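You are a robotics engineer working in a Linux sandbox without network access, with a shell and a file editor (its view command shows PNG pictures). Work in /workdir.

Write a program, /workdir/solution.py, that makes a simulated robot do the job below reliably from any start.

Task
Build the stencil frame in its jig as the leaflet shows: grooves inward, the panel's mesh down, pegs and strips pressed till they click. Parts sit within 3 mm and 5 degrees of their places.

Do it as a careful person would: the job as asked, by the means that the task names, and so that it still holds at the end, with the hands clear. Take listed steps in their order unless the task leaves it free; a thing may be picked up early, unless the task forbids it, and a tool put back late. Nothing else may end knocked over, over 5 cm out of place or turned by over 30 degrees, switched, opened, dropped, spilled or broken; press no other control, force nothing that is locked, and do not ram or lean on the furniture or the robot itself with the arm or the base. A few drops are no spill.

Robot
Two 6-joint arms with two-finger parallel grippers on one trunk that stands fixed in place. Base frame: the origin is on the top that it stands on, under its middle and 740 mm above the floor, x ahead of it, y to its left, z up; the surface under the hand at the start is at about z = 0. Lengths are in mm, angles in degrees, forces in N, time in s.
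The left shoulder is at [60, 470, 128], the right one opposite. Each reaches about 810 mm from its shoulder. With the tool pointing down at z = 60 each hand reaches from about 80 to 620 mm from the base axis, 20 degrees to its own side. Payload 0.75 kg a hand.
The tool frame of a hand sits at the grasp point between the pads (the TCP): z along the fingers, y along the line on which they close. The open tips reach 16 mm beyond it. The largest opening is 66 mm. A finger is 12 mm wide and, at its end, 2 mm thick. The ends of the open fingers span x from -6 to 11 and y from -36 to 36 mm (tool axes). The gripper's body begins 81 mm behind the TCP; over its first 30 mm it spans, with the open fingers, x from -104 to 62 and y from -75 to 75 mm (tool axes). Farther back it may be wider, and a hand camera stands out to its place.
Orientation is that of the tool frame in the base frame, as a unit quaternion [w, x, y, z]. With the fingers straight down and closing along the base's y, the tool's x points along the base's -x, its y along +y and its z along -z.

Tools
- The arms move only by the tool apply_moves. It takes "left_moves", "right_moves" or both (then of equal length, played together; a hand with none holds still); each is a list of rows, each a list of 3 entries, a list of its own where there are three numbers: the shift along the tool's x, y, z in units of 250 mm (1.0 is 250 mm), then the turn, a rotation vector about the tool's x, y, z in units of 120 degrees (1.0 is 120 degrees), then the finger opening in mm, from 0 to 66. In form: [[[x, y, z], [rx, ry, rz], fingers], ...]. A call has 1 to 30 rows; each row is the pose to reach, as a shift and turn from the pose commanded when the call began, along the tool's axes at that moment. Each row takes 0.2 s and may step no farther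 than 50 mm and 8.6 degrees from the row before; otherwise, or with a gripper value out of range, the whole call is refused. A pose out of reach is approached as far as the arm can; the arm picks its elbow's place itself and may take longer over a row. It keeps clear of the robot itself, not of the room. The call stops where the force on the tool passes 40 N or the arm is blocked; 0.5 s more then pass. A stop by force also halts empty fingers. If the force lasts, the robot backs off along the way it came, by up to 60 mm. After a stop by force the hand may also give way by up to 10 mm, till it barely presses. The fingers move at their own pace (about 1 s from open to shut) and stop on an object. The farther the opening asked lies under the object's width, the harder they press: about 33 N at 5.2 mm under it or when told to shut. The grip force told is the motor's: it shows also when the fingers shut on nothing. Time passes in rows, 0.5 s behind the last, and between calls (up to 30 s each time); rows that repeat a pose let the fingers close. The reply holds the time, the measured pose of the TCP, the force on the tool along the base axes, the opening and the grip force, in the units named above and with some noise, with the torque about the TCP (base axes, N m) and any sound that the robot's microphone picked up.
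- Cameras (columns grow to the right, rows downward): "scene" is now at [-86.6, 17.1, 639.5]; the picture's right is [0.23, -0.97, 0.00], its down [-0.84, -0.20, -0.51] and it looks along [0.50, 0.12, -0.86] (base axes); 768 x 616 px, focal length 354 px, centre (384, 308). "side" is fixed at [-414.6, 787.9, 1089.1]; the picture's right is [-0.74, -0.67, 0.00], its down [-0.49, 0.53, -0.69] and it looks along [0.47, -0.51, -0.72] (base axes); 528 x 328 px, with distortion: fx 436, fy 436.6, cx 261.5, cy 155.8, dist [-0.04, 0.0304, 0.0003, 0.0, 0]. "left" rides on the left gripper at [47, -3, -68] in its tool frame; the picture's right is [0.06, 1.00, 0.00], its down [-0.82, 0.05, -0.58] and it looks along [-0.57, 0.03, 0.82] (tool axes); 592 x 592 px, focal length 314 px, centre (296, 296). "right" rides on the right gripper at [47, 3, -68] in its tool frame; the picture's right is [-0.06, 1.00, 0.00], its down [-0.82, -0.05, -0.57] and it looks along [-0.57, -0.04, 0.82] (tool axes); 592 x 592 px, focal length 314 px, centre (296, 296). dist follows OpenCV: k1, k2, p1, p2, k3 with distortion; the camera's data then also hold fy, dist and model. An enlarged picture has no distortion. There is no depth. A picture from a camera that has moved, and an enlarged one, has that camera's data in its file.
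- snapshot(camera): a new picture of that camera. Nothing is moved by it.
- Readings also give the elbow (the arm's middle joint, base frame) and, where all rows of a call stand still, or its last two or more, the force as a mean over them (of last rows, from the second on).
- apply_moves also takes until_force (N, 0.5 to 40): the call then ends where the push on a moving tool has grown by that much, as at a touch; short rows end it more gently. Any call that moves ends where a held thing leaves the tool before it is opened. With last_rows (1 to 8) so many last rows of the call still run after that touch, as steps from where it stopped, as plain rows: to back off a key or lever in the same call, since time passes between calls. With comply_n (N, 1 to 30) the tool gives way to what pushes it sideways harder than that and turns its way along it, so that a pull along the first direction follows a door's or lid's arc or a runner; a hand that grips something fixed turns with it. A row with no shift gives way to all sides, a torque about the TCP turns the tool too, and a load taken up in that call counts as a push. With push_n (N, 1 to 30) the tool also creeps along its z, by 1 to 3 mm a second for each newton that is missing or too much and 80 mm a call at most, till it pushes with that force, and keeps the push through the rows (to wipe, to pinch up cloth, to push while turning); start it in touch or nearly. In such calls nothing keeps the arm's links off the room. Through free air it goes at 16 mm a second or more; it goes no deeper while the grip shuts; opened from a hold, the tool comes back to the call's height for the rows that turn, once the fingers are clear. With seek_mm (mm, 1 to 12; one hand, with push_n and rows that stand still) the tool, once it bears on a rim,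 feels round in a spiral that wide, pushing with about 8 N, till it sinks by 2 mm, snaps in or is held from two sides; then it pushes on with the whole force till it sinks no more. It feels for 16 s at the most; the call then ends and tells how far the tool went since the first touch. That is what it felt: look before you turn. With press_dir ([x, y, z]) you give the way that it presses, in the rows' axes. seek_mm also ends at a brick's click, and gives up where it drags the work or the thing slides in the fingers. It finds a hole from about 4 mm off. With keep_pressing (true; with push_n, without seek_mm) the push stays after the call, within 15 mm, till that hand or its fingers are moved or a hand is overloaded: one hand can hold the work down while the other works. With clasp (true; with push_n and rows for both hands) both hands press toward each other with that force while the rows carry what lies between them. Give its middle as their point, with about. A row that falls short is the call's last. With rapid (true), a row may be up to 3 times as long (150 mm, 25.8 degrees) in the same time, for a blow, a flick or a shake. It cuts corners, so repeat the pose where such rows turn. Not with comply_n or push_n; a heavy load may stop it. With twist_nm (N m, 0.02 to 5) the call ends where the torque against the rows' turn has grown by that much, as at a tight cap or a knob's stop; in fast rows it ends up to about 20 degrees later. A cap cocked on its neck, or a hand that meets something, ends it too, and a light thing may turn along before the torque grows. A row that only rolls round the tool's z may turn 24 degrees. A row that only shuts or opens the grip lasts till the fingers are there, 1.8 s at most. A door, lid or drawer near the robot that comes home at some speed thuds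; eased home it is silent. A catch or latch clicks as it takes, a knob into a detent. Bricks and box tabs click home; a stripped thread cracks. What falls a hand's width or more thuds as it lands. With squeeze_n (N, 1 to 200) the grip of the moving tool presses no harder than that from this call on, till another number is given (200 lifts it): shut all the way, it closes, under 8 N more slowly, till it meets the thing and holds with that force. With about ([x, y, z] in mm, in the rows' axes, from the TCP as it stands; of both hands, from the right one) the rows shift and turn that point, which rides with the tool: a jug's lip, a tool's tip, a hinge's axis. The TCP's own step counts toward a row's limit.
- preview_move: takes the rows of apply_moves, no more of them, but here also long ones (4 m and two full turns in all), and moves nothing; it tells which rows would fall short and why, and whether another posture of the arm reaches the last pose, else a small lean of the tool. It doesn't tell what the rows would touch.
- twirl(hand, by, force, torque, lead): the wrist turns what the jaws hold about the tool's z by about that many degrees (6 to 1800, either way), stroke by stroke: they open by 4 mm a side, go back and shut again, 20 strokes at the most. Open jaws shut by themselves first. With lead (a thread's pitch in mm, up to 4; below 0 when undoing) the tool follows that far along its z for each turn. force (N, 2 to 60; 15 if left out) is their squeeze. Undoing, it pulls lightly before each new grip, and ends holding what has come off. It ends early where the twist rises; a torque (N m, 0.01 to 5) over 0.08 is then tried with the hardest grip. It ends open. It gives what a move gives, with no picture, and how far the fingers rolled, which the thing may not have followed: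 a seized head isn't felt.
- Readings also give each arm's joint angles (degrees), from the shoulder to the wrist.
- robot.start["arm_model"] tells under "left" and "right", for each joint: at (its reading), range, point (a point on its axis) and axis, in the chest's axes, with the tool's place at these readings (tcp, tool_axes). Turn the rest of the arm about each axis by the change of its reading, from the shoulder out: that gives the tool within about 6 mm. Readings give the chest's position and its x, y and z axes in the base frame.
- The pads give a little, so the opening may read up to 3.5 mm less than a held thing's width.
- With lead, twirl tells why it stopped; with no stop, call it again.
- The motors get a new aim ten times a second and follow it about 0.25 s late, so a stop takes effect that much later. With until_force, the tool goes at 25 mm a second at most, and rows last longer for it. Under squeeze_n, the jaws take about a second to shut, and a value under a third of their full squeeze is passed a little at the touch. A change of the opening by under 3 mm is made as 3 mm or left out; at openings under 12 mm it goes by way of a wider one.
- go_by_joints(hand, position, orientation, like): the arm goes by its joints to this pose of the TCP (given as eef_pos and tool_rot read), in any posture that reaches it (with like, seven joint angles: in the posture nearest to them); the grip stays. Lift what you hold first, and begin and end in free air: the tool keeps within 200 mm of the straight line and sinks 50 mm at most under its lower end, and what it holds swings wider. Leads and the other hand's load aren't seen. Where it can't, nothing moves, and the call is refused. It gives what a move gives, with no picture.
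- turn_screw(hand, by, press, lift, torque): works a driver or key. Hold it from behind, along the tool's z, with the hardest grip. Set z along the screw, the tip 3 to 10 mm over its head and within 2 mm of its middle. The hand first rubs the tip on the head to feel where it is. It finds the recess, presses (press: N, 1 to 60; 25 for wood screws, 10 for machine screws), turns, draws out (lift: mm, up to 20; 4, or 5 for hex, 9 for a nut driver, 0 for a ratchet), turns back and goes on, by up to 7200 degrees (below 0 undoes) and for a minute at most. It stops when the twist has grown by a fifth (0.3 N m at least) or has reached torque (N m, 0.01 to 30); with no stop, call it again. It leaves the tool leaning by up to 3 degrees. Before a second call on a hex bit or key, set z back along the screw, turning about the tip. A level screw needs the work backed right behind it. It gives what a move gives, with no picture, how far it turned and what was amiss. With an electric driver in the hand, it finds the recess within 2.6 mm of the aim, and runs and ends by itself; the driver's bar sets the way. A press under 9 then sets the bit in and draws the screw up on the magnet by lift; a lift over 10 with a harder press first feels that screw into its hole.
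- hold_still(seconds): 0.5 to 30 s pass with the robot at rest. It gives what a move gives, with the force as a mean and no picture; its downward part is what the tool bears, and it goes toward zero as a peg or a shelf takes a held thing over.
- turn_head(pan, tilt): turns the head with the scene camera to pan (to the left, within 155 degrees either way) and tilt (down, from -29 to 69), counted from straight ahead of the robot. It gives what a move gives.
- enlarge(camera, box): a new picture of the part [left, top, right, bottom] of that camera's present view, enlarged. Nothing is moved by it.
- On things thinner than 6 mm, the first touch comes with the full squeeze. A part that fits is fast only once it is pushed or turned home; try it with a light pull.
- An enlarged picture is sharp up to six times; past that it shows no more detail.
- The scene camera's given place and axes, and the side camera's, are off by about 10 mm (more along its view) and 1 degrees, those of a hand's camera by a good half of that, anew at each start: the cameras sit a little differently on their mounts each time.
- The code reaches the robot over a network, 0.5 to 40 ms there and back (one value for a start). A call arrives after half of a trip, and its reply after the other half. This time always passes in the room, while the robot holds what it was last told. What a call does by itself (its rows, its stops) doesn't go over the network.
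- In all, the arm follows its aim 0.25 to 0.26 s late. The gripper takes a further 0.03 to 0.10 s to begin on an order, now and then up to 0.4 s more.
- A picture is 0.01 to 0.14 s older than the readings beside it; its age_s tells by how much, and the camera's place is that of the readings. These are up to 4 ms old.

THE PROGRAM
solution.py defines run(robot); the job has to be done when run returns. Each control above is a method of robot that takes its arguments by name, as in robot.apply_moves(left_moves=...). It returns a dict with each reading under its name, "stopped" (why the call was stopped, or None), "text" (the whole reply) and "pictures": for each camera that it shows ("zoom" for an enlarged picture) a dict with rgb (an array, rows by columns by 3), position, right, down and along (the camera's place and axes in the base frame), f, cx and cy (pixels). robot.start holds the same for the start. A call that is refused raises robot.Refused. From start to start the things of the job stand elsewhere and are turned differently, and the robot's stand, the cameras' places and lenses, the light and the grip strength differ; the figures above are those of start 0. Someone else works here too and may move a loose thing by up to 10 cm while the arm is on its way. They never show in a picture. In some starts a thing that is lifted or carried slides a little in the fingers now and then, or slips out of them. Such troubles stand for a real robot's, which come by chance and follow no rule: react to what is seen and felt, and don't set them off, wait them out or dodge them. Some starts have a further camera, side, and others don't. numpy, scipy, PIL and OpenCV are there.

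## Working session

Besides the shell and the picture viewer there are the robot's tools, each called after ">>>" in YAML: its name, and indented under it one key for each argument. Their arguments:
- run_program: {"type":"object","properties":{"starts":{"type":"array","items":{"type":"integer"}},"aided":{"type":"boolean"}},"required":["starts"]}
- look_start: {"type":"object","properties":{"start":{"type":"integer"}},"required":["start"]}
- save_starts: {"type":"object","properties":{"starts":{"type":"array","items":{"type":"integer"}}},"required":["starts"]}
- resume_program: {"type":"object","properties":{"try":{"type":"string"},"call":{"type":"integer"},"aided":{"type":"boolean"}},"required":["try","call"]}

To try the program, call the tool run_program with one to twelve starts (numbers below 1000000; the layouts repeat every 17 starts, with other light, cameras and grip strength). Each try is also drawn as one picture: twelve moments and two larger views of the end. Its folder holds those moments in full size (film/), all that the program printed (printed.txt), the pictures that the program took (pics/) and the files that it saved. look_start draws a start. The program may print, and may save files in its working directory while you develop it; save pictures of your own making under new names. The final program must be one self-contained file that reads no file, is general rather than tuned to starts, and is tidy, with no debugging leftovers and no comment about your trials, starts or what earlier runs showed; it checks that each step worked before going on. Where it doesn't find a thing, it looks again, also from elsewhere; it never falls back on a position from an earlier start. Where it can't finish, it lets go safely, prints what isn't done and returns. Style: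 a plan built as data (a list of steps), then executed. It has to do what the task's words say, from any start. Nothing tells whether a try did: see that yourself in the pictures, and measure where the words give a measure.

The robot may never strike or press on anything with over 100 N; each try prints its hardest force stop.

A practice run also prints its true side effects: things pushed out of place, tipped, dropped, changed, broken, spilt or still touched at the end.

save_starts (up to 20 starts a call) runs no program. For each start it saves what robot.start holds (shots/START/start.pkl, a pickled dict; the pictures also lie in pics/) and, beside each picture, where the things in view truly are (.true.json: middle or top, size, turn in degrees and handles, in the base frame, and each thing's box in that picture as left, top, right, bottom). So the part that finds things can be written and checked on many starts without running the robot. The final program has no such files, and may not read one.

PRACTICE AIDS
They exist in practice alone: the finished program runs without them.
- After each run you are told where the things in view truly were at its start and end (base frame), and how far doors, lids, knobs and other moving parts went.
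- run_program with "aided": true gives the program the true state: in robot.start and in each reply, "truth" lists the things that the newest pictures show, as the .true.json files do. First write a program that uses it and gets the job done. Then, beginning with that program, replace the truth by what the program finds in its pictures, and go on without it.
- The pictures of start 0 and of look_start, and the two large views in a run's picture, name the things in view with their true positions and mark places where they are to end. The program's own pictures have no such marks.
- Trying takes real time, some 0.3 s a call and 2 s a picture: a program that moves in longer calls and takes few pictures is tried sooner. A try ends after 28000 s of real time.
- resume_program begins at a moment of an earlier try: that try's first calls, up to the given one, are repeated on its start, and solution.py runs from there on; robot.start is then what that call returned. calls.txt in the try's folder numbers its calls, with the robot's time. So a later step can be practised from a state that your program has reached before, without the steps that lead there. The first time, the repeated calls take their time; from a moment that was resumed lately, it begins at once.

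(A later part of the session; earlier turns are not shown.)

```bash
cd /workdir; cat src/0_head* src/a_math* src/b_shape* src/c_parts*
```

```text
import functools
import itertools
import math

import cv2
import numpy as np
from scipy.spatial import ConvexHull
from scipy.spatial.transform import Rotation
# ---------------------------------------------------------------- poses

def turn(vec):
    """Rotation matrix of a rotation vector in degrees."""
    return cv2.Rodrigues(np.radians(np.asarray(vec, float)))[0]


def turn_vec(rot):
    """Rotation vector, in degrees, of a rotation matrix."""
    return Rotation.from_matrix(rot).as_rotvec(degrees=True)


def rot_x(angle):
    c, s = math.cos(math.radians(angle)), math.sin(math.radians(angle))
    return np.array([[1, 0, 0], [0, c, -s], [0, s, c]])


def rot_y(angle):
    c, s = math.cos(math.radians(angle)), math.sin(math.radians(angle))
    return np.array([[c, 0, s], [0, 1, 0], [-s, 0, c]])


def rot_z(angle):
    c, s = math.cos(math.radians(angle)), math.sin(math.radians(angle))
    return np.array([[c, -s, 0], [s, c, 0], [0, 0, 1]])


def pose(rot=None, at=(0, 0, 0)):
    out = np.eye(4)
    out[:3, 3] = at
    if rot is not None:
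        out[:3, :3] = rot
    return out


def inverse(p):
    out = p.copy()
    out[..., :3, :3] = np.swapaxes(p[..., :3, :3], -1, -2)
    out[..., :3, 3:] = -out[..., :3, :3] @ p[..., :3, 3:]
    return out


def carry(p, points):
    """Points of the frame p, or of each of a stack of frames, expressed in the frame that p is given in."""
    return np.asarray(points, float) @ np.swapaxes(p[..., :3, :3], -1, -2) + (p[:, None, :3, 3] if p.ndim > 2 else p[:3, 3])


def shifted(p, by):
    out = p.copy()
    out[..., :3, 3] += by
    return out


def nudged(p, step):
    """p shifted by step[:3] and turned about its own origin by step[3:], both in the outer axes."""
    return pose(turn(step[3:6]) @ p[:3, :3], p[:3, 3] + step[:3])


def gap(a, b):
    """The step for which nudged(a, step) is b; also for stacks of poses."""
    return np.concatenate([b[..., :3, 3] - a[..., :3, 3], turn_vec(b[..., :3, :3] @ np.swapaxes(a[..., :3, :3], -1, -2))], -1)


def unit(v):
    v = np.asarray(v, float)
    return v / np.maximum(np.linalg.norm(v, axis=-1, keepdims=True), 1e-12)


def angle_between(a, b):
    return math.degrees(math.acos(np.clip(unit(a) @ unit(b), -1, 1)))


def least_turn(a, b):
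    """The smallest rotation that takes direction a to direction b."""
    axis = np.cross(a, b)
    if np.linalg.norm(axis) < 1e-9:
        axis = np.cross(a, [0.6, 0.8, 0.1])
    return turn(unit(axis) * angle_between(a, b))


def wrapped(angle):
    return (angle + 180) % 360 - 180


norm = np.linalg.norm
UP = np.array([0., 0., 1.])
ORIGIN = np.eye(4)
DOWN = np.diag([-1., 1., -1.])
# ---------------------------------------------------------------- solid models

class Solid:
    """A convex body between two outlines that have equally many corners."""

    def __init__(self, low, high, bevel=0.0, edged=True):
        low, high = np.array(low, float), np.array(high, float)
        self.corners = np.vstack([low, high])
        self.bevel = bevel
        planes = ConvexHull(self.corners).equations
        self.planes = planes[np.unique(planes.round(5) + 0.0, axis=0, return_index=True)[1]]
        self.wires = [(o[i - 1], o[i]) for o in (low, high) for i in range(len(o))] + list(zip(low, high))
        self.edges = self.wires if edged else []


def outline(x0, x1, y0, y1, z):
    return [(x0, y0, z), (x1, y0, z), (x1, y1, z), (x0, y1, z)]


def block(x0, x1, y0, y1, z0, z1, **how):
    return Solid(outline(x0, x1, y0, y1, z0), outline(x0, x1, y0, y1, z1), **how)


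def drum(x, y, radius, z0, z1, top_radius=None):
    ring = np.array([(math.cos(a), math.sin(a), 0) for a in np.arange(12) * math.pi / 6])
    return Solid(ring * radius + (x, y, z0), ring * (top_radius or radius) + (x, y, z1), edged=False)


def rim(x, y, z, radius, up, outward=1, bevel=0.0, count=40):
    """Edge samples of a circular rim; up and outward tell on which sides of it the air is."""
    a = np.arange(count) * 2 * math.pi / count
    out = np.c_[np.cos(a), np.sin(a), 0 * a]
    air = unit(out * outward + up * UP)
    centre = out * radius + (x, y, z) - air * bevel * math.sqrt(2)
    return np.c_[centre, np.cross(UP, out), air, np.tile([math.sqrt(.5), bevel, 0], (count, 1))]


def flank(radius, z0, z1, count=10):
    """Edge samples of the two outlines of a cylinder about the z axis."""
    return np.array([(0, 0, z, 0, 0, 1, 0, 0, 0, 1, radius, side)
                     for side in (1, -1) for z in np.linspace(z0, z1, count)])


class Shape:
    """A union of solids, less some hollows, with samples along its edges.

    An edge sample is a row: point, tangent, direction into the air, cosine of
    half the angle that the material fills, radius of the rounding, side.
    """

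    def __init__(self, solids, hollows=(), round_edges=(), colour=None, step=2.0):
        self.solids, self.hollows, self.colour = list(solids), list(hollows), colour
        most = max(len(s.planes) for s in self.solids)
        self.planes = np.array([np.resize(s.planes, (most, 4)) for s in self.solids])
        corners = np.vstack([s.corners for s in self.solids])
        self.low, self.high = corners.min(0), corners.max(0)
        self.centre, self.radius = (self.low + self.high) / 2, norm(self.high - self.low) / 2
        self.box = np.array(list(itertools.product(*zip(self.low, self.high))))
        self.corners = corners
        self.edges = np.vstack([self._straight_edges(step)] + list(round_edges))

    def _filled(self, points):
        def within(solids):
            return np.any([(points @ s.planes[:, :3].T + s.planes[:, 3]).max(-1) < 1e-6 for s in solids], axis=0)
        return within(self.solids) & ~within(self.hollows) if self.hollows else within(self.solids)

    def _straight_edges(self, step):
        rows = []
        for solid in self.solids + self.hollows:
            for a, b in solid.edges:
                length = norm(b - a) - 2 * solid.bevel - 1.0
                count = int(length / step + 0.37) + 1
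                if length > 0.5:
                    along = ((np.arange(count) + 0.5) / count - 0.5) * length
                    rows += [np.r_[(a + b) / 2 + s * unit(b - a), unit(b - a), solid.bevel] for s in along]
        if not rows:
            return np.zeros((0, 12))
        rows = np.array(rows)
        point, tangent, bevel = rows[:, :3], rows[:, 3:6], rows[:, 6]
        u = unit(np.cross(tangent, np.eye(3)[np.abs(tangent).argmin(1)]))
        a = (np.arange(24) + 0.5) * math.pi / 12
        ring = u[:, None] * np.cos(a)[:, None] + np.cross(tangent, u)[:, None] * np.sin(a)[:, None]
        filled = self._filled(point[:, None] + 0.1 * ring)
        share = filled.sum(1)
        air = -unit((ring * filled[..., None]).sum(1))
        rows = np.c_[point - air * bevel[:, None] * math.sqrt(2), tangent, air,
                     np.cos(share * math.pi / 24), bevel, 0 * bevel]
        rows = rows[(share > 1) & (share < 23) & (np.abs(share - 12) > 1)]
        return rows[np.sort(np.unique(rows[:, :3].round(2), axis=0, return_index=True)[1])]

    @functools.lru_cache(maxsize=None)
    def skin(self, step):
        """Points along all edges of the solids, about a step apart."""
        points = np.vstack([np.linspace(a, b, int(norm(b - a) / step) + 2) for s in self.solids for a, b in s.wires])
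        return points[np.unique(np.floor(points / (0.5 * step) + 0.31), axis=0, return_index=True)[1]]

    def distance(self, points):
        """A lower bound of each point's distance from the shape; below 0 inside."""
        return (self.planes[..., :3] @ points.T + self.planes[..., 3:]).max(1).min(0)

    def hides(self, points, eye, grow):
        """Which points the shape, grown by so many mm, hides from the eye."""
        start = self.planes[..., :3] @ points.T + self.planes[..., 3:] - grow
        end = (self.planes[..., :3] @ eye + self.planes[..., 3] - grow)[..., None]
        cut = start / np.where(np.abs(start - end) < 1e-9, 1e-9, start - end)
        enter = np.where(start > 0, np.where(end > 0, 2, cut), 0).max(1)
        leave = np.where((end > 0) & (start <= 0), cut, 1).min(1)
        return (enter < leave).any(0)
# ---------------------------------------------------------------- the kit and the gripper

SLOT_Y = 5.05       # a bar's slots lie this far from its middle, on the side of its groove
FLOOR = 23.0        # height of the jig's floor
BOARD_TOP = 9.0


def slot(x):
    return block(x - 30.5, x + 30.5, SLOT_Y - 3.1, SLOT_Y + 3.1, 0, 10)


def make_long_bar():
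    return Shape([block(-130, 130, -17, 17, -10, 0), block(-95, 95, -17, 17, 0, 5), block(-95, 95, -17, 12, 5, 10)],
                 [slot(-45), slot(45)], [rim(x, 0, 0, 4.5, 1, -1, count=24) for x in (-113, 113)], 'wood')


def make_short_bar():
    return Shape([block(-65.3, 65.3, -17, 17, -10, 0), block(-100, 100, -17, 17, 0, 5), block(-100, 100, -17, 12, 5, 10),
                  block(71, 100, 12, 17, 5, 10), block(-100, -71, 12, 17, 5, 10)],
                 [slot(0)], [rim(x, 0, 10, 4.5, 1, -1, count=24) for x in (-83, 83)], 'wood')


def make_panel():
    def ring(x, y, z0, z1):
        return [block(-x, x, 59.4, y, z0, z1), block(-x, x, -y, -59.4, z0, z1),
                block(89.5, x, -59.4, 59.4, z0, z1), block(-x, -89.5, -59.4, 59.4, z0, z1)]
    shape = Shape(ring(99.5, 69.5, 6, 10) + ring(94.5, 64.3, -10, 6) + [block(-89.5, 89.5, -59.4, 59.4, -10, -9)], step=3)
    shape.edges = shape.edges[shape.edges[:, 2] > 9]       # the walls mirror their surroundings
    return shape


def make_peg():
    return Shape([drum(0, 0, 9, 3, 15), drum(0, 0, 3.9, -13, 3), drum(0, 0, 2.7, -15, -13, 3.9)], [],
                 [rim(0, 0, 15, 9, 1, bevel=2.0), rim(0, 0, 3, 9, -1), rim(0, 0, -15, 2.7, -1, count=16),
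                  flank(9, 3.5, 12.5), flank(3.9, -12.5, 2.5)], 'black')


def make_strip():
    tip = Solid(outline(-28.8, 28.8, -1.85, 1.85, -8.5), outline(-30, 30, -2.6, 2.6, -6.8))
    return Shape([block(-34, 34, -11.5, 11.5, 0.5, 8.5, bevel=1.0), block(-30, 30, -2.6, 2.6, -6.8, 0.5), tip],
                 colour='blue', step=1.5)


def make_corners():
    def profile(inner, outer):
        return [(inner, FLOOR), (outer, FLOOR), (outer, 32), (inner + 3, 32), (inner, 27.8)]
    solids = []
    for mirror in itertools.product((1, -1), (1, -1), (1,)):
        solids.append(Solid(*[np.array([(x, y, z) for x, z in profile(131, 144.2)]) * mirror for y in (69.9, 114.1)]))
        solids.append(Solid(*[np.array([(x, y, z) for y, z in profile(101, 114.1)]) * mirror for x in (100, 130.2)]))
    return Shape(solids, colour='yellow', step=3)


def make_racks():
    return Shape([block(x - 36, x + 36, y - 9, y + 9, BOARD_TOP, 19.5) for x, y in RACK_SLOTS]
                 + [block(191.5, 398.5, -149, -121, BOARD_TOP, 22.6)],
                 [block(x - 31.2, x + 31.2, y - 3.2, y + 3.2, 12, 19.5) for x, y in RACK_SLOTS], [], 'wood', step=4)


def make_fingers(opening):
    """Both fingers in the tool's axes; only the straight ends have edges that are fitted."""
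    sections = [(16, -1.45, 8.45, 0, 2.1), (-24, -15, 16.9, 3.6, 17.4), (-38, -20, 29, 4.5, 23), (-81, -25, 29, 5, 26)]
    solids = []
    for side in (1, -1):
        cuts = [np.array(outline(x0, x1, y0 + opening / 2, y1 + opening / 2, z)) * (1, side, 1)
                for z, x0, x1, y0, y1 in sections]
        solids += [Solid(cuts[i + 1], cuts[i], edged=i == 0) for i in range(3)]
        solids[-3].edges = solids[-3].edges[4:]
    return Shape(solids, colour='black', step=1.0)


@functools.lru_cache(maxsize=None)
def fingers_at(tenths):
    return make_fingers(tenths / 10)


RACK_SLOTS = list(itertools.product((235, 355), (-75, -28, 19)))
SHAPES = {'long bar': make_long_bar(), 'short bar': make_short_bar(), 'panel': make_panel(),
          'peg': make_peg(), 'strip': make_strip()}
CORNERS, RACKS = make_corners(), make_racks()
JIG = Shape([block(-146, 146, -116, 116, BOARD_TOP, FLOOR, bevel=0.8)], colour='black', step=8)
BOARD = Shape([block(-440, 440, -165, 165, 0, BOARD_TOP, bevel=0.8)], step=12)
STATION = (CORNERS, RACKS, JIG, BOARD)
BACKDROP = Shape([Solid(outline(-215, 215, 177, 380, 0), outline(-215, 215, 332, 380, 265), edged=False),   # the leaflet
                  Solid(outline(-800, 800, 372, 400, 0), outline(-800, 800, 372, 400, 900), edged=False)],  # the wall
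                 colour=None)
PALM = Shape([block(-22, 27, -76, 76, -112, -72), block(27, 63, -13, 13, -90, -58), block(-104, -22, -33, 33, -130, -81),
              block(-36, 36, -36, 36, -230, -112)], step=50)
PEDESTALS = Shape([drum(0, 0, 56, 0, 60)] + [drum(60, y, radius, 0, top) for y in (-470, 470)
                                             for radius, top in ((122, 25), (80, 95), (65, 200))], colour='black')
POLE = Shape([drum(-20, 0, 55, 60, 900)])
```

```bash
cd /workdir; cat src/d_fit* src/e_arm* src/f_terrain*
```

```text
# ---------------------------------------------------------------- fitting models to pictures

BOARD_COLOUR = (0.92, 1, 0.905)     # red, green and blue, in a light in which the pegs are grey


class View:
    """A picture, and the pose of its camera in the frame that things are fitted in."""

    def __init__(self, picture, camera=None, hiding=(), tint=(1, 1, 1)):
        self.rgb, self.hiding, self.maps = picture['rgb'], list(hiding), {}
        self.f, self.centre = picture['f'], np.array([picture['cx'], picture['cy']]) - 0.5
        self.size = np.array(self.rgb.shape[1::-1])
        axes = np.c_[picture['right'], picture['down'], picture['along']]
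        self.told = pose(Rotation.from_matrix(axes).as_matrix(), picture['position'])
        self.camera = self.told if camera is None else camera
        self.image = cv2.GaussianBlur(self.rgb / np.float32(tint), (0, 0), 0.8)

    @property
    def scale(self):
        """About how many pixels a millimetre on the table takes."""
        return self.f * max(-self.camera[2, 2], 0.5) / max(self.camera[2, 3] - 15, 50)

    def evidence(self, colour):
        """For each pixel, 1 where it surely shows a material, -1 where it surely doesn't."""
        if colour not in self.maps:
            self.maps[colour] = greyness(self.image, self.scale) if colour == 'black' else 2 * likeness(colour, self.image) - 1
        return self.maps[colour]

    def project(self, local):
        """Pixels of points that are given in the camera's axes."""
        return local[..., :2] / np.maximum(local[..., 2:], 1.0) * self.f + self.centre

    def pixels(self, points):
        return self.project(carry(inverse(self.camera), points))

    def on_level(self, pixels, z):
        """The points at height z that pixels show."""
        flat = (np.asarray(pixels) - self.centre) / self.f
        rays = flat @ self.camera[:3, :2].T + self.camera[:3, 2]
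        return self.camera[:3, 3] + rays * (z - self.camera[2, 3]) / np.minimum(rays[..., 2:], -1e-3)

    def sample(self, pixels):
        pixels = pixels.astype(np.float32)
        return cv2.remap(self.image, pixels[..., 0], pixels[..., 1], cv2.INTER_LINEAR, borderMode=cv2.BORDER_REPLICATE)


def disc(width):
    side = max(int(width) | 1, 3)
    return cv2.getStructuringElement(cv2.MORPH_ELLIPSE, (side, side))


def ramp(value, low, high):
    return np.clip((value - low) / (high - low), 0, 1)


def likeness(colour, rgb):
    """How well pixels match a material, from 0 to 1."""
    r, g, b = np.moveaxis(rgb, -1, 0) + 6.0
    if colour == 'blue':
        return ramp(b / r, 1.15, 1.6) * ramp(b / g, 1.02, 1.25)
    if colour == 'yellow':
        return ramp(g / b, 1.7, 2.4) * ramp(g / r, 0.68, 0.76)
    if colour == 'wood':
        return np.maximum(ramp(r / b, 1.08, 1.25) * ramp(r / g, 1.0, 1.06) * ramp(g / b, 0.95, 1.05), ramp(r, 225, 245))
    if colour == 'pink':
        return ramp(r / g, 1.5, 1.8) * ramp(b / g, 0.95, 1.15)
    if colour == 'black':
        return ramp(g, 200, 150) * ramp(np.hypot(r / g - 1, b / g - 1) - 0.13 * ramp(g, 85, 55), 0.32, 0.2)
    return np.ones_like(r)


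def greyness(image, scale):
    """Evidence of the pegs' grey. Their sides mirror what they lie on, so a dark board colour tells nothing."""
    r, g, b = cv2.split(cv2.GaussianBlur(image, (0, 0), 1.0) + 2)
    u, v = r / g, b / g
    tinge, off_board = cv2.magnitude(u - 1, v - 1), cv2.magnitude(u - BOARD_COLOUR[0], v - BOARD_COLOUR[2])
    board = g[::4, ::4][off_board[::4, ::4] < 0.03]
    level = float(np.median(board)) if len(board) > 300 else 95.0
    grey = ramp(off_board, 0.055, 0.09) * ramp(tinge, 0.22, 0.15) * ramp(g, 170, 130)
    lit = ramp(g / level, 0.5, 0.72)
    other = np.maximum(ramp(tinge + 0.16 * lit, 0.38, 0.46), ramp(off_board, 0.07, 0.04) * lit)
    return cv2.morphologyEx(grey, cv2.MORPH_OPEN, disc(min(2.5 * scale, 7))) - np.maximum(other, ramp(g, 150, 190))


class Trace:
    """The edges that a shape should show in a view, and the picture's edges near each of them."""

    def __init__(self, view, shape, seen, others, reach, most=220):
        self.view = view
        edges, eye = shape.edges, inverse(seen)[:3, 3]
        tangent, air, fill, bevel, side = edges[:, 3:6], edges[:, 6:9], edges[:, 9], edges[:, 10], edges[:, 11]
        sight = eye - edges[:, :3]
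        across = np.cross(tangent, unit(sight))
        foreshort = norm(across, axis=1)
        across = unit(across)
        toward = np.cross(across, tangent)
        facing = (toward * air).sum(1)
        across *= np.where(side != 0, side, np.where((across * air).sum(1) < 0, -1, 1))[:, None]
        contour = np.abs(facing) < fill
        lean = np.clip(bevel / np.maximum(norm(sight, axis=1) * foreshort, 1e-6), 0, 0.9)[:, None]
        crest = np.where(contour[:, None], across * np.sqrt(1 - lean ** 2) + toward * lean, air)
        point = edges[:, :3] + bevel[:, None] * crest
        local = carry(seen, point)
        pixel = view.project(local)
        ok = (contour | ((facing > fill) & (bevel * view.f < 4 * local[:, 2]))) & (foreshort > 0.3) & (local[:, 2] > 15)
        index = np.flatnonzero(ok & ((pixel > 4) & (pixel < view.size - 5)).all(1))
        each = max(len(index) / (2 * most), 1)
        index = index[np.linspace(0, len(index) - 1, min(len(index), 2 * most)).astype(int)]
        index = index[~shape.hides(point[index], eye, -0.3 - 0.2 * min(bevel.max(), 1.5))]
        for other, other_seen, margin in others:
            back = inverse(other_seen)
            there = carry(back, local[index])
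            ray = unit(there - back[:3, 3])
            if len(index) and norm(np.cross(ray, other.centre - back[:3, 3]), axis=1).min() < other.radius + margin:
                index = index[~other.hides(there, back[:3, 3], margin)]
        self.expected = len(index) * each
        index = index[np.linspace(0, len(index) - 1, min(len(index), most)).astype(int)]
        self.index, self.point, self.contour = index, point[index], contour[index]
        self.count, self.trust = len(index), np.where(contour | (bevel == 0), 1, 0.3)[index]
        if self.count:
            pixel = pixel[index]
            along = unit(view.project(carry(seen, self.point + 0.1 * tangent[index])) - pixel)
            normal = np.c_[along[:, 1], -along[:, 0]]
            outward = view.project(carry(seen, self.point + 0.1 * across[index])) - pixel
            self.normal = normal * np.sign((normal * outward).sum(1))[:, None]
            self.pixel, self.scale = pixel, view.f / norm(local[index], axis=1)
            self._search(shape.colour, along, reach)

    def _search(self, colour, along, reach):
        """Up to three edges of the picture across each sample, with their merits."""
        span = max(reach * np.median(self.scale), 3.5)
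        pitch = max(1.0, span / 22)
        half = int(span / pitch) + 4
        steps = np.arange(-half, half + 1) * pitch
        grid = self.pixel[:, None] + self.normal[:, None] * steps[:, None]
        line = sum(self.view.sample(grid + along[:, None] * s) for s in (-2, 0, 2)) / 3
        slope = norm(line[:, 2:] - line[:, :-2], axis=2)
        like = likeness(colour, line)
        before, here, after = slope[:, 1:-3], slope[:, 2:-2], slope[:, 3:-1]
        inner, outer = np.maximum(like[:, :-6], like[:, 1:-5]), np.minimum(like[:, 6:], like[:, 5:-1])
        contrast = here / (line[:, 3:-3].mean(2) + 25)
        merit = contrast ** 2 / (contrast ** 2 + 0.06 ** 2) * (0.7 + 0.3 * ramp(contrast, 0, 0.5))
        merit *= 0.03 + np.where(self.contour[:, None], inner, np.maximum(inner, outer))
        if colour in ('blue', 'yellow'):
            merit *= np.where(self.contour[:, None], 1 - 0.6 * outer, 1)
        merit *= (here >= before) & (here > after)
        best = np.argsort(-merit, axis=1)[:, :3]
        rows = np.arange(self.count)[:, None]
        fine = 0.5 * (before - after) / np.minimum(before - 2 * here + after, -1e-6)
        self.offset = steps[3:-3][best] + np.clip(fine[rows, best], -0.5, 0.5) * pitch
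        self.merit = merit[rows, best]

    def moved(self, seen):
        """How far, in pixels, each sample moves across its edge if the shape is seen so."""
        return ((self.view.project(carry(seen, self.point)) - self.pixel) * self.normal).sum(1)

    def match(self, moved, spread):
        """Residual, weight and support of each sample for a tolerance in mm."""
        sigma = np.maximum(spread * self.scale, 0.6)[:, None]
        miss = self.offset - moved[:, None]
        belief = self.merit * np.exp(-0.5 * (miss / sigma) ** 2)
        total = belief.sum(1)
        return (belief * miss).sum(1) / (total + 1e-9), self.trust * total / (total + 0.15) / sigma[:, 0] ** 2, belief.max(1)


def solve(layout, sigma, reach, finest=0.2, start=None, prior=None):
    """Finds the parameters for which the edges of some shapes lie on those of the pictures.

    layout(x) lists (view, shape, pose of the shape in the camera, others that may hide it);
    sigma is how far each parameter is expected from 0; prior(x) gives further residuals.
    Returns the parameters, their covariance and each entry's share of edges found.
    """
    sigma = np.asarray(sigma, float)
    x = np.zeros(len(sigma)) if start is None else np.array(start, float)
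    probes = np.diag(np.minimum(sigma, 0.05))
    spread, normal = max(reach / 2, finest), np.diag(sigma ** -2.0)
    for last in itertools.count():
        traces = [Trace(*entry, reach=2.5 * spread) for entry in layout(x)]
        live = [i for i, t in enumerate(traces) if t.count]
        if not live:
            return x, np.diag(sigma ** 2), traces
        tried = [layout(x + d) for d in probes]
        slopes = [np.array([traces[i].moved(t[i][2]) for t in tried]).T / probes.diagonal() for i in live]
        if prior is not None:
            rest = prior(x)
            bend = np.array([prior(x + d) - rest for d in probes]).T / probes.diagonal()
        step = np.zeros(len(x))
        for _ in range(5):
            normal, pull = np.diag(sigma ** -2.0), -(x + step) / sigma ** 2
            if prior is not None:
                normal, pull = normal + bend.T @ bend, pull - bend.T @ (rest + bend @ step)
            for i, slope in zip(live, slopes):
                miss, weight, _ = traces[i].match(slope @ step, spread)
                weight = weight * max(0.5, min(spread, 4.0))
                normal, pull = normal + slope.T @ (slope * weight[:, None]), pull + slope.T @ (weight * miss)
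            step += np.linalg.solve(normal, pull)
        x = x + step
        if spread <= finest:
            break
        spread = max(spread * 0.6, finest)
    traces = [Trace(*entry, reach=1.5) for entry in layout(x)]
    return x, np.linalg.inv(normal), traces


def support(traces, spread=0.4):
    """The share of the expected edges that the pictures show."""
    found = [t.match(np.zeros(t.count), spread)[2] for t in traces if t.count]
    return float(np.concatenate(found).mean()) if found else 0.0
# ---------------------------------------------------------------- arm kinematics

SHOULDER = np.array([60, 470, 128.])        # of the left arm; the right one is its mirror image
UPPER_ARM, UPPER_BEND = math.hypot(59.55, 300), math.degrees(math.atan2(59.55, 300))
FOREARM, HAND_LENGTH = 300.0, 199.74
JOINT_RANGE = np.array([[-100, -60, 14, -165, 14, -170], [100, 66, 160, 165, 121, 170.]])
CAMERA_MOUNT = {1: pose(turn((-28.08, -26.45, 83.6)), (45.7, -4.3, -68.65)),
                -1: pose(turn((-26.87, -28.56, 90.22)), (46.88, 3.48, -68.25))}
ERROR_SIZE = np.r_[0.5, 0.5, 0.6, 1.5, 1.5, 1.5,        # joint zeros
                   14, 14, 2, 0.2, 0.2, 1.0,            # place of the arm's foot beside the jig
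                   1.5, 0.8, 1.2,                       # link lengths
                   0.4, 0.4, 0.4, 0.25, 0.25, 0.25,     # fingers on the wrist
                   4, 4, 4, 0.7, 0.7, 0.7]              # camera on the hand


def rotations(axis, angles):
    """A stack of rotations about one coordinate axis."""
    c, s = np.cos(np.radians(angles)), np.sin(np.radians(angles))
    out = np.zeros(np.shape(angles) + (3, 3))
    i, j = (axis + 1) % 3, (axis + 2) % 3
    out[..., axis, axis], out[..., i, i], out[..., j, j], out[..., i, j], out[..., j, i] = 1, c, c, -s, s
    return out


class Arm:
    """Joint angles to tool poses and back, for stacks of them, with the given errors of build."""

    def __init__(self, side, base=ORIGIN, errors=0 * ERROR_SIZE):
        self.side, self.base, self.errors = side, base, errors
        self.zeros = errors[:6]
        self.foot = nudged(base @ pose(at=SHOULDER * (1, side, 1)), errors[6:12])
        self.stand_off, self.upper, self.fore = errors[12:15] + (0, UPPER_ARM, FOREARM)
        self.tip = nudged(pose(at=(0, 0, HAND_LENGTH)), errors[15:21])
        self.mount = nudged(CAMERA_MOUNT[side], errors[21:])

    def chain(self, q):
        """Elbow, wrist and tool pose."""
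        q = np.asarray(q, float) + self.zeros
        waist = rotations(2, q[..., 0])
        elbow = waist[..., 0] * self.stand_off + (waist @ rotations(1, q[..., 1] + UPPER_BEND))[..., 2] * self.upper
        fore = waist @ rotations(1, q[..., 1] + q[..., 2])
        wrist = np.zeros(q.shape[:-1] + (4, 4))
        wrist[..., :3, :3] = fore @ rotations(2, q[..., 3]) @ rotations(1, q[..., 4]) @ rotations(2, q[..., 5])
        wrist[..., :3, 3], wrist[..., 3, 3] = elbow + fore[..., 2] * self.fore, 1
        wrist = self.foot @ wrist
        return carry(self.foot, elbow), wrist[..., :3, 3], wrist @ self.tip

    def tool(self, q):
        return self.chain(q)[2]

    def joints(self, tool):
        """The angles with the elbow up and the wrist bent down; NaN where the arm is too short."""
        wrist = inverse(self.foot) @ tool @ inverse(self.tip)
        x, y, z = np.moveaxis(wrist[..., :3, 3], -1, 0)
        out = np.hypot(x, y) - self.stand_off
        cosine = (out ** 2 + z ** 2 - self.upper ** 2 - self.fore ** 2) / (2 * self.upper * self.fore)
        bend = np.arccos(np.where(np.abs(cosine) < 1, cosine, np.nan))
        lift = np.arctan2(out, z) - np.arctan2(self.fore * np.sin(bend), self.upper + self.fore * cosine)
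        waist, lift, bend = np.degrees(np.arctan2(y, x)), np.degrees(lift), np.degrees(bend)
        w = rotations(1, -lift - bend) @ rotations(2, -waist) @ wrist[..., :3, :3]
        hand = np.degrees([np.arctan2(w[..., 1, 2], w[..., 0, 2]), np.arccos(np.clip(w[..., 2, 2], -1, 1)),
                           np.arctan2(w[..., 2, 1], -w[..., 2, 0])])
        return np.stack([waist, lift - UPPER_BEND, bend + UPPER_BEND, *hand], -1) - self.zeros

    def slopes(self, q, point=(0, 0, 0)):
        """How a point of the tool shifts and turns for a degree of each joint."""
        tools = self.tool(q + np.vstack([np.zeros(6), 0.01 * np.eye(6)])) @ pose(at=point)
        return gap(tools[0], tools[1:]).T / 0.01

    def weight_on_joints(self, q):
        """The torque of gravity on each joint, in N m."""
        elbow, wrist, tool = self.chain(q[..., None, :] + np.vstack([np.zeros(6), 0.01 * np.eye(6)]))
        energy = 7.9 * elbow[..., 2] + 7.9 * wrist[..., 2] + 3.5 * tool[..., 2, 3]
        return (energy[..., :1] - energy[..., 1:]) / 1000 / math.radians(0.01)


def joint_room(q):
    """Degrees to the nearest joint limit; below 0 for postures that can't be taken."""
    return np.nan_to_num(np.minimum(q - JOINT_RANGE[0], JOINT_RANGE[1] - q).min(-1), nan=-99)


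def calibrated(arm, sightings):
    """The arm whose errors explain best where its camera was found: joint angles, pose and covariance for each."""
    q, found = np.array([s[0] for s in sightings]), np.array([s[1] for s in sightings])
    floor = np.diag([0.25, 0.25, 0.25, 0.06, 0.06, 0.06]) ** 2
    whiten = np.array([np.linalg.inv(np.linalg.cholesky(3 * s[2] + floor)) for s in sightings])

    def misses(errors):
        tried = Arm(arm.side, arm.base, errors)
        return (whiten @ gap(tried.tool(q) @ tried.mount, found)[..., None])[..., 0]

    errors, weight = arm.errors, np.ones(len(q))
    for _ in range(3):
        miss = misses(errors)
        slope = np.stack([(miss - misses(errors + d)) / 0.01 for d in np.diag(ERROR_SIZE) * 0.01], -1)
        for _ in range(4):
            normal = np.eye(len(errors)) + np.einsum('n,nij,nik->jk', weight, slope, slope)
            step = np.linalg.solve(normal, np.einsum('n,nij,ni->j', weight, slope, miss) - errors / ERROR_SIZE)
            weight = 1 / (1 + ((miss - slope @ step) ** 2).sum(1) / 15)
        errors = errors + step * ERROR_SIZE
    return Arm(arm.side, arm.base, errors), weight
# ---------------------------------------------------------------- what stands on the table

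class Terrain:
    """The height of everything on the table, for each square millimetre of the jig's frame."""

    CORNER, CELLS = np.array([-900, -560]), np.array([1800, 980])

    def __init__(self, height=None):
        self.height = np.zeros(self.CELLS, np.float32) if height is None else height

    def _column(self, solid, at):
        """The cells under a solid, and its top over each; NaN beside it."""
        corners = carry(at, solid.corners)[:, :2] - self.CORNER
        low = np.clip(np.floor(corners.min(0)), 0, self.CELLS).astype(int)
        high = np.clip(np.ceil(corners.max(0)), 0, self.CELLS).astype(int)
        x, y = np.ogrid[low[0]:high[0], low[1]:high[1]]
        x, y = x + self.CORNER[0] + 0.5, y + self.CORNER[1] + 0.5
        top, bottom = np.inf, -np.inf
        for a, b, c, d in solid.planes @ inverse(at):
            level = -(a * x + b * y + d) / math.copysign(max(abs(c), 1e-6), c)
            top, bottom = (np.minimum(top, level), bottom) if math.copysign(1, c) > 0 else (top, np.maximum(bottom, level))
        return self.height[low[0]:high[0], low[1]:high[1]], np.where(top >= bottom, top, np.nan)

    def plus(self, bodies):
        """This terrain with more shapes, each at its pose, on it."""
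        out = Terrain(self.height.copy())
        for shape, at in bodies:
            for solid in shape.solids:
                cells, top = out._column(solid, at)
                np.fmax(cells, top, out=cells, casting='unsafe')
            for hollow in shape.hollows if at[2, 2] > 0.9 else ():
                cells, top = out._column(hollow, at)
                cells[~np.isnan(top)] = carry(at, hollow.corners)[:, 2].min()
        return out

    def grown(self, margin):
        """This terrain with everything so much wider to all sides; narrower for a margin below 0."""
        size = 2 * abs(margin) + 1
        form = cv2.getStructuringElement(cv2.MORPH_ELLIPSE if size < 10 else cv2.MORPH_RECT, (size, size))
        return Terrain((cv2.dilate if margin > 0 else cv2.erode)(self.height, form))

    def clearance(self, points):
        """How high the nearest of some points, or of each row of points, is over the terrain."""
        x = np.clip(points[..., 0] - self.CORNER[0], 0, self.CELLS[0] - 1).astype(np.intp)
        y = np.clip(points[..., 1] - self.CORNER[1], 0, self.CELLS[1] - 1).astype(np.intp)
        return (points[..., 2] - self.height[x, y]).min(-1)

    def dropped(self, shape, at, way, reach=45):
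        """The pose nearest to a given one, along a way, at which a shape comes to lie on the terrain."""
        steps = np.arange(-reach, reach, 0.5 if reach < 20 else 1.0)
        touching = self.clearance(carry(at, shape.skin(5)) + steps[:, None, None] * way) < 0
        landings = steps[1:][touching[1:] & ~touching[:-1]]
        return shifted(at, way * min(landings, key=abs, default=0))
```

```bash
cd /workdir; cat src/g_hand* src/h_survey* src/j_room*
```

```text
# ---------------------------------------------------------------- driving one arm

SAG = np.array([0, 0.21, 0.12, 0.65, 0.5, 0])               # degrees for each N m of the arm's weight
STICKING = np.array([0.18, 0.62, 0.58, 0.2, 0.3, 0.27])     # degrees that a joint trails its command
SCATTER = np.array([0.1, 0.14, 0.2, 0.15, 0.18, 0.18])      # how exactly a joint goes where it is sent
STIFFNESS = np.array([2.0, 2.0, 2.5, 0.9, 0.9, 0.5])        # N m for each degree
JOINT_SETS = np.array(list(itertools.product((False, True), repeat=6)))[1:]
WIDE = 66.0


class Trouble(Exception):
    """A step did not go as planned."""


class Hand:
    """One arm: keeps track of its command, and makes up for the sag and friction of its joints."""

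    def __init__(self, robot, name):
        self.robot, self.name = robot, name
        self.side = 1 if name == 'left' else -1
        self.signs = np.array([-1, 1, 1, -1, 1, -1]) if name == 'left' else np.ones(6)
        self.nominal = self.arm = Arm(self.side)
        self.learnt = np.zeros((2, 6))
        self.sightings, self.tint = [], np.ones(3)
        self.held, self.grip = None, ORIGIN         # the part in the fingers, and the tool's pose in that part's frame
        self.read(robot.start)
        self.asked = WIDE if self.opening > 60 else self.opening
        self.command, self.sure = self.nominal.tool(self.q), False

    def read(self, reply):
        """Takes the joint angles that agree best with all readings."""
        self.reply = reply
        q = np.delete(reply[self.name + '_joint angles'], 2) * self.signs
        told = pose(Rotation.from_quat(np.roll(reply[self.name + '_tool_rot'], -1)).as_matrix(), reply[self.name + '_eef_pos'])
        trust = np.array([1, 1, 1, 1.2, 1.2, 1.2])
        rows = np.vstack([self.nominal.slopes(q) * trust[:, None], 1.6 * np.eye(6)])
        self.q = q + np.linalg.lstsq(rows, np.r_[gap(self.nominal.tool(q), told) * trust, np.zeros(6)], rcond=None)[0]
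        self.opening = reply[self.name + '_grip_width']

    @property
    def tool(self):
        return self.arm.tool(self.q)

    def gripper(self):
        """The shapes of the gripper, each with its pose."""
        return [(fingers_at(round(self.opening * 2) * 5), self.tool), (PALM, self.tool)]

    def picture(self):
        """A view from the hand's camera, at the place where the arm's model puts it."""
        picture = self.robot.snapshot(camera=self.name)['pictures'][self.name]
        view = View(picture, tint=self.tint)
        self.q = self.nominal.joints(view.told @ inverse(self.nominal.mount))
        view.camera = self.tool @ self.arm.mount
        view.hiding = [(self.gripper()[0][0], inverse(self.arm.mount), 1.5)]
        return view

    def trail(self, q, way):
        """How far the joints end from their command after going up (1), down (-1) or nowhere (0)."""
        weight = self.nominal.weight_on_joints(q)
        sticking = STICKING + np.abs(weight) * (0, 0.087, 0, 0.1, 0.1, 0)
        return SAG * weight - way * sticking + (self.learnt[0] * (1 - way) + self.learnt[1] * (1 + way)) / 2

    def learn(self, goal, way, gain):
        miss = np.clip(self.q - goal, -1, 1)
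        self.learnt += gain * miss * [way < 0, way > 0]

    def anchor(self, q):
        """Goes to a posture in free air by a call that leaves no doubt about the command."""
        command = self.nominal.tool(q)
        self.read(self.robot.go_by_joints(hand=self.name, position=command[:3, 3].tolist(),
                                          orientation=np.roll(Rotation.from_matrix(command[:3, :3]).as_quat(), 1).tolist(),
                                          like=np.insert(q * self.signs, 2, 0).tolist()))
        self.command, self.sure = command, not self.reply['stopped']

    def send(self, commands, **how):
        """Plays commanded joint angles, one set a row. Tells whether they ran to their end."""
        poses = self.nominal.tool(np.array(commands))
        for first in range(0, len(poses), 30):
            steps = inverse(self.command) @ poses[first:first + 30]
            rows = [[(s[:3, 3] / 250).tolist(), (turn_vec(s[:3, :3]) / 120).tolist(), float(self.asked)] for s in steps]
            self.read(self.robot.apply_moves(**{self.name + '_moves': rows}, **how))
            self.command = poses[first:first + 30][-1]
            if self.reply['stopped']:
                self.command, self.sure = self.nominal.tool(self.q - self.trail(self.q, 0)), False
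                return False
        return True

    def follow(self, path, rest=0):
        """Takes the joints through the postures of a path, one a row."""
        path = np.array(path)
        moves = np.diff(np.vstack([self.q, path]), axis=0)
        ways = np.sign(moves) * (np.abs(np.cumsum(moves[::-1], 0)[::-1]) + np.abs(np.cumsum(moves, 0)) > 0.2)
        commands = path - self.trail(path, ways)
        done = self.send(list(commands) + [commands[-1]] * rest)
        if done and np.abs(self.q - path[-1]).max() < 1.5:
            self.learn(path[-1], ways[-1], 0.3)
        return done

    def line(self, goal, step=25):
        """The postures along the straight way to a pose of the tool, slowing toward its end."""
        way = gap(self.tool, goal)
        count = math.ceil(max(norm(way[:3]) / step, norm(way[3:]) / 5, 1)) + 1
        shares = np.minimum((np.arange(count) + 1) / (count - 0.7), 1)
        return self.arm.joints(np.array([nudged(self.tool, way * share) for share in shares]))

    def slide(self, goal, step=25, rest=0):
        path = self.line(goal, step)
        if joint_room(path).min() < -5:
            raise Trouble(f'the {self.name} arm cannot go that way')
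        return self.follow(path, rest)

    def set_fingers(self, opening, rest=0):
        self.asked = float(np.clip(opening, 0, WIDE))
        return self.send([self.nominal.joints(self.command)] * (1 + rest))

    def settle(self, goal, point, slack, tries=10):
        """Brings a point of the tool to its goal by the fewest and finest joints. Gives what is left, in slacks."""
        for attempt in range(tries + 1):
            miss = gap(self.tool @ pose(at=point), goal @ pose(at=point)) / slack
            left = max(norm(miss[:2]), np.abs(miss[2:]).max())
            if left < 1 + 0.1 * attempt or attempt == tries:
                return left
            slopes = self.arm.slopes(self.q, point) / np.array(slack)[:, None]
            best = math.inf, np.zeros(6)
            for used in JOINT_SETS:
                step = np.zeros(6)
                step[used] = np.linalg.lstsq(slopes[:, used], miss, rcond=None)[0]
                cost = norm(miss - slopes @ step) ** 2 + 0.4 * norm(slopes * SCATTER * used) ** 2
                if cost < best[0] and np.abs(step).max() < 4:
                    best = cost, step
            aim, way = self.q + best[1], np.sign(best[1])
            if not self.send([aim - self.trail(aim, way)] * 3):
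                return math.inf
            self.learn(aim, way, 0.5)
# ---------------------------------------------------------------- finding the station

def stitched(tiles):
    """One picture out of enlarged parts of the same view."""
    f = tiles[0]['f']
    starts = [-np.array([t['cx'], t['cy']]) * f / t['f'] for t in tiles]
    low = np.floor(np.min(starts, 0))
    size = np.ceil(np.max([s + np.array(t['rgb'].shape[1::-1]) * f / t['f'] for s, t in zip(starts, tiles)], 0) - low)
    rgb = np.zeros((int(size[1]), int(size[0]), 3), np.uint8)
    for start, tile in zip(starts, tiles):
        scale = f / tile['f']
        shift = start - low + (scale - 1) / 2
        warp = np.array([[scale, 0, shift[0]], [0, scale, shift[1]]])
        cv2.warpAffine(tile['rgb'], warp, rgb.shape[1::-1], rgb, cv2.INTER_LINEAR, cv2.BORDER_TRANSPARENT)
    axes = {key: np.mean([t[key] for t in tiles], 0) for key in ('position', 'right', 'down', 'along')}
    return dict(axes, rgb=rgb, f=f, cx=-low[0], cy=-low[1])


def blobs(mask, least):
    """The pixels, as columns and rows, of each patch of a mask that has at least so many."""
    count, labels, stats, _ = cv2.connectedComponentsWithStats(mask.astype(np.uint8))
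    for i in range(1, count):
        x, y, w, h, area = stats[i]
        if area >= least:
            yield np.argwhere(labels[y:y + h, x:x + w] == i)[:, ::-1] + (x, y)


def fit_camera(view, others, reach, sigma=(20, 20, 20, 3, 3, 3)):
    """The camera's pose in the jig's frame, its covariance and the traces, from the station's edges."""
    def layout(x):
        back = inverse(nudged(view.camera, x))
        around = [(shape, back @ at, 1.5) for shape, at in others] + view.hiding
        return [(view, shape, back, around + [(s, back, 0.5) for s in STATION[:3] if s is not shape]) for shape in STATION]
    x, covariance, traces = solve(layout, sigma, reach)
    return nudged(view.camera, x), covariance, traces


def aimed(view):
    """The view's camera, turned so that the jig's corners fall on the yellow in its picture."""
    pixels = view.pixels(CORNERS.skin(4)[CORNERS.skin(4)[:, 2] > 31])
    yellow = cv2.copyMakeBorder(cv2.GaussianBlur(np.maximum(view.evidence('yellow'), 0), (0, 0), 3), 1, 1, 1, 1, cv2.BORDER_CONSTANT)
    shifts = np.array(list(itertools.product(range(-75, 76, 3), repeat=2)))
    column, row = np.moveaxis(np.clip(pixels + shifts[:, None] + 1, 0, view.size + 1).astype(int), -1, 0)
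    right, down = shifts[yellow[row, column].sum(1).argmax()] * 180 / math.pi / view.f
    return view.camera @ pose(turn((down, -right, 0)))


def find_station(picture):
    """The poses of the robot's base and of the picture's camera in the jig's frame, or None."""
    view = View(picture)
    patches = [view.on_level(p, 30) for p in blobs(view.evidence('yellow') > 0, (view.f / 70) ** 2)]
    spots = np.array([p.mean(0) for p in patches if 30 < np.ptp(p, axis=0).max() < 90]).reshape(-1, 3)
    wanted = np.array([(x * 128, y * 101, 30) for x in (1, -1) for y in (1, -1)])
    guesses = []
    for a, b in itertools.permutations(spots, 2):
        if abs(norm(a - b) - 2 * math.hypot(128, 101)) < 25:
            yaw = math.degrees(math.atan2(*(a - b)[1::-1]) - math.atan2(101, 128))
            jig = pose(rot_z(yaw), (a + b) / 2 * (1, 1, 0))
            if norm(carry(jig, wanted)[:, None] - spots, axis=2).min(1).max() < 20:
                view.camera = inverse(jig) @ view.told
                camera, _, traces = fit_camera(view, [], 10)
                guesses.append((support(traces, 1.0), camera))
    score, camera = max(guesses, key=lambda g: g[0], default=(0, None))
    if score < 0.3:
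        return None
    heading = turn_vec(camera[:3, :3] @ view.told[:3, :3].T)[2]
    aim = view.told[:3, 3] + view.told[:3, 2] * 300
    return pose(rot_z(heading), (camera[:3, 3] + camera[:3, 2] * 300 - rot_z(heading) @ aim) * (1, 1, 0)), camera


def colour_cast(views):
    """The factors on red, green and blue by which a camera's pictures of the board differ from its colour."""
    spots = np.array([(x, y, BOARD_TOP) for x in range(-430, 431, 10) for y in range(-155, 156, 10) if max(abs(x) - 30, abs(y)) > 135])
    seen = []
    for view in views:
        pixels = view.pixels(spots)
        column, row = pixels[((pixels > 0) & (pixels < view.size - 1)).all(1)].astype(int).T
        seen.append(view.rgb[row, column] + 1.0)
    seen = np.vstack(seen)
    ratios = seen / seen[:, 1:2] / BOARD_COLOUR
    ratios = ratios[(np.abs(ratios - 1) < 0.2).all(1) & (seen[:, 1] > 45)]
    cast = np.median(ratios, axis=0) if len(ratios) else np.ones(3)
    close = (np.abs(ratios - cast) < 0.05).all(1)
    return ratios[close].mean(0) if close.any() else cast
# ---------------------------------------------------------------- keeping clear

FINGER = make_fingers(0).skin(3)
FINGER = np.vstack([FINGER[FINGER[:, 2] > -12], make_fingers(0).skin(9)])
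FINGER = FINGER[FINGER[:, 1] >= 0]
PALM_SKIN = PALM.skin(22)
ARM_RADIUS = 45


def finger_points(opening):
    one = FINGER + (0, opening / 2, 0)
    return np.vstack([one, one * (1, -1, 1)])


def apart(tools, opening, bodies):
    """How far the fingers and the palm, at each of some tool poses, stay from some bodies."""
    out = np.full((2, len(tools)), np.inf)
    for shape, at in bodies:
        local = inverse(at) @ tools
        near = np.flatnonzero(norm(local[:, :3, 3] - shape.centre, axis=1) < shape.radius + 260)
        for row, points in zip(out, (finger_points(opening), PALM_SKIN)):
            if len(near):
                distance = shape.distance(carry(local[near], points).reshape(-1, 3)).reshape(len(near), -1).min(1)
                row[near] = np.minimum(row[near], distance)
    return out


class Room:
    """The terrain with the margins that the parts of an arm keep from it."""

    def __init__(self, terrain):
        self.terrain = terrain

    @functools.lru_cache(maxsize=8)
    def wider(self, margin):
        return self.terrain.grown(margin)

    def for_fingers(self, tools, opening, margin):
        return self.wider(margin).clearance(carry(tools, finger_points(opening)))

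    def for_arm(self, arm, postures):
        """The height that is to spare under the palm and the forearm, for each posture."""
        elbow, wrist, tools = arm.chain(postures)
        forearm = wrist[:, None] + (elbow - wrist)[:, None] * np.linspace(0, 0.8, 5)[:, None]
        return np.minimum(self.wider(12).clearance(carry(tools, PALM_SKIN)),
                          self.wider(ARM_RADIUS).clearance(forearm) - ARM_RADIUS)

    def for_travel(self, hand, postures, bodies=()):
        """The room that a hand and its load have at each posture, over the terrain and beside some bodies."""
        tools = hand.arm.tool(postures)
        opening = max(hand.opening, hand.asked)
        room = np.minimum(self.for_fingers(tools, opening, 12), self.for_arm(hand.arm, postures))
        room = np.minimum(room, apart(tools, opening, bodies).min(0))
        if hand.held:
            load = carry(tools @ inverse(hand.grip), hand.held.shape.skin(10))
            room = np.minimum(room, self.wider(12).clearance(load))
            for shape, at in bodies:
                room = np.minimum(room, shape.distance(carry(inverse(at), load.reshape(-1, 3))).reshape(len(load), -1).min(1))
        return room


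def rows_through(arm, postures, pace=1.0):
    """Rows along straight ways, in joint angles, from posture to posture; gentle at both ends."""
    postures = np.array(postures)
    fine = np.vstack([np.linspace(a, b, 25)[:-1] for a, b in zip(postures, postures[1:])] + [postures[-1:]])
    tools = arm.tool(fine)
    steps = gap(tools[:-1], tools[1:])
    cost = np.max([norm(steps[:, :3], axis=1) / 40, norm(steps[:, 3:], axis=1) / 7, np.abs(np.diff(fine, axis=0)).max(1) / 12], 0)
    length = np.r_[0, np.cumsum(cost / pace + 1e-9)]
    pitch = np.r_[0.5, np.ones(max(math.ceil(length[-1] - 1.3), 0)), 0.55, 0.25]
    marks = np.cumsum(pitch) / pitch.sum() * length[-1]
    return np.array([np.interp(marks, length, joint) for joint in fine.T]).T


def route(hand, goal, room, bodies, detours):
    """Rows that take a hand to a posture clear of everything, or None."""
    ends = room.for_travel(hand, np.array([hand.q, goal]), bodies)
    for via in [[]] + [[q] for q in detours]:
        for lift in (0, 5, 10, 18, 28):
            raised = [np.maximum(q - (0, lift, 0, 0, 0, 0), np.minimum(q, JOINT_RANGE[0])) for q in [hand.q] + via + [goal]]
            postures = [hand.q] + raised + [goal]
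            checked = rows_through(hand.arm, postures, 0.4)
            points = hand.arm.tool(np.vstack([hand.q, checked]))[:, :3, 3]
            come = norm(points[1:] - points[0], axis=1)
            wanted = np.min([np.full(len(checked), 22), ends[0] - 3 + come / 6, ends[1] - 3 + norm(points[1:] - points[-1], axis=1) / 6], 0)
            if (room.for_travel(hand, checked, bodies) >= wanted).all():
                return rows_through(hand.arm, postures, 0.8 if hand.held else 1)
    return None
```

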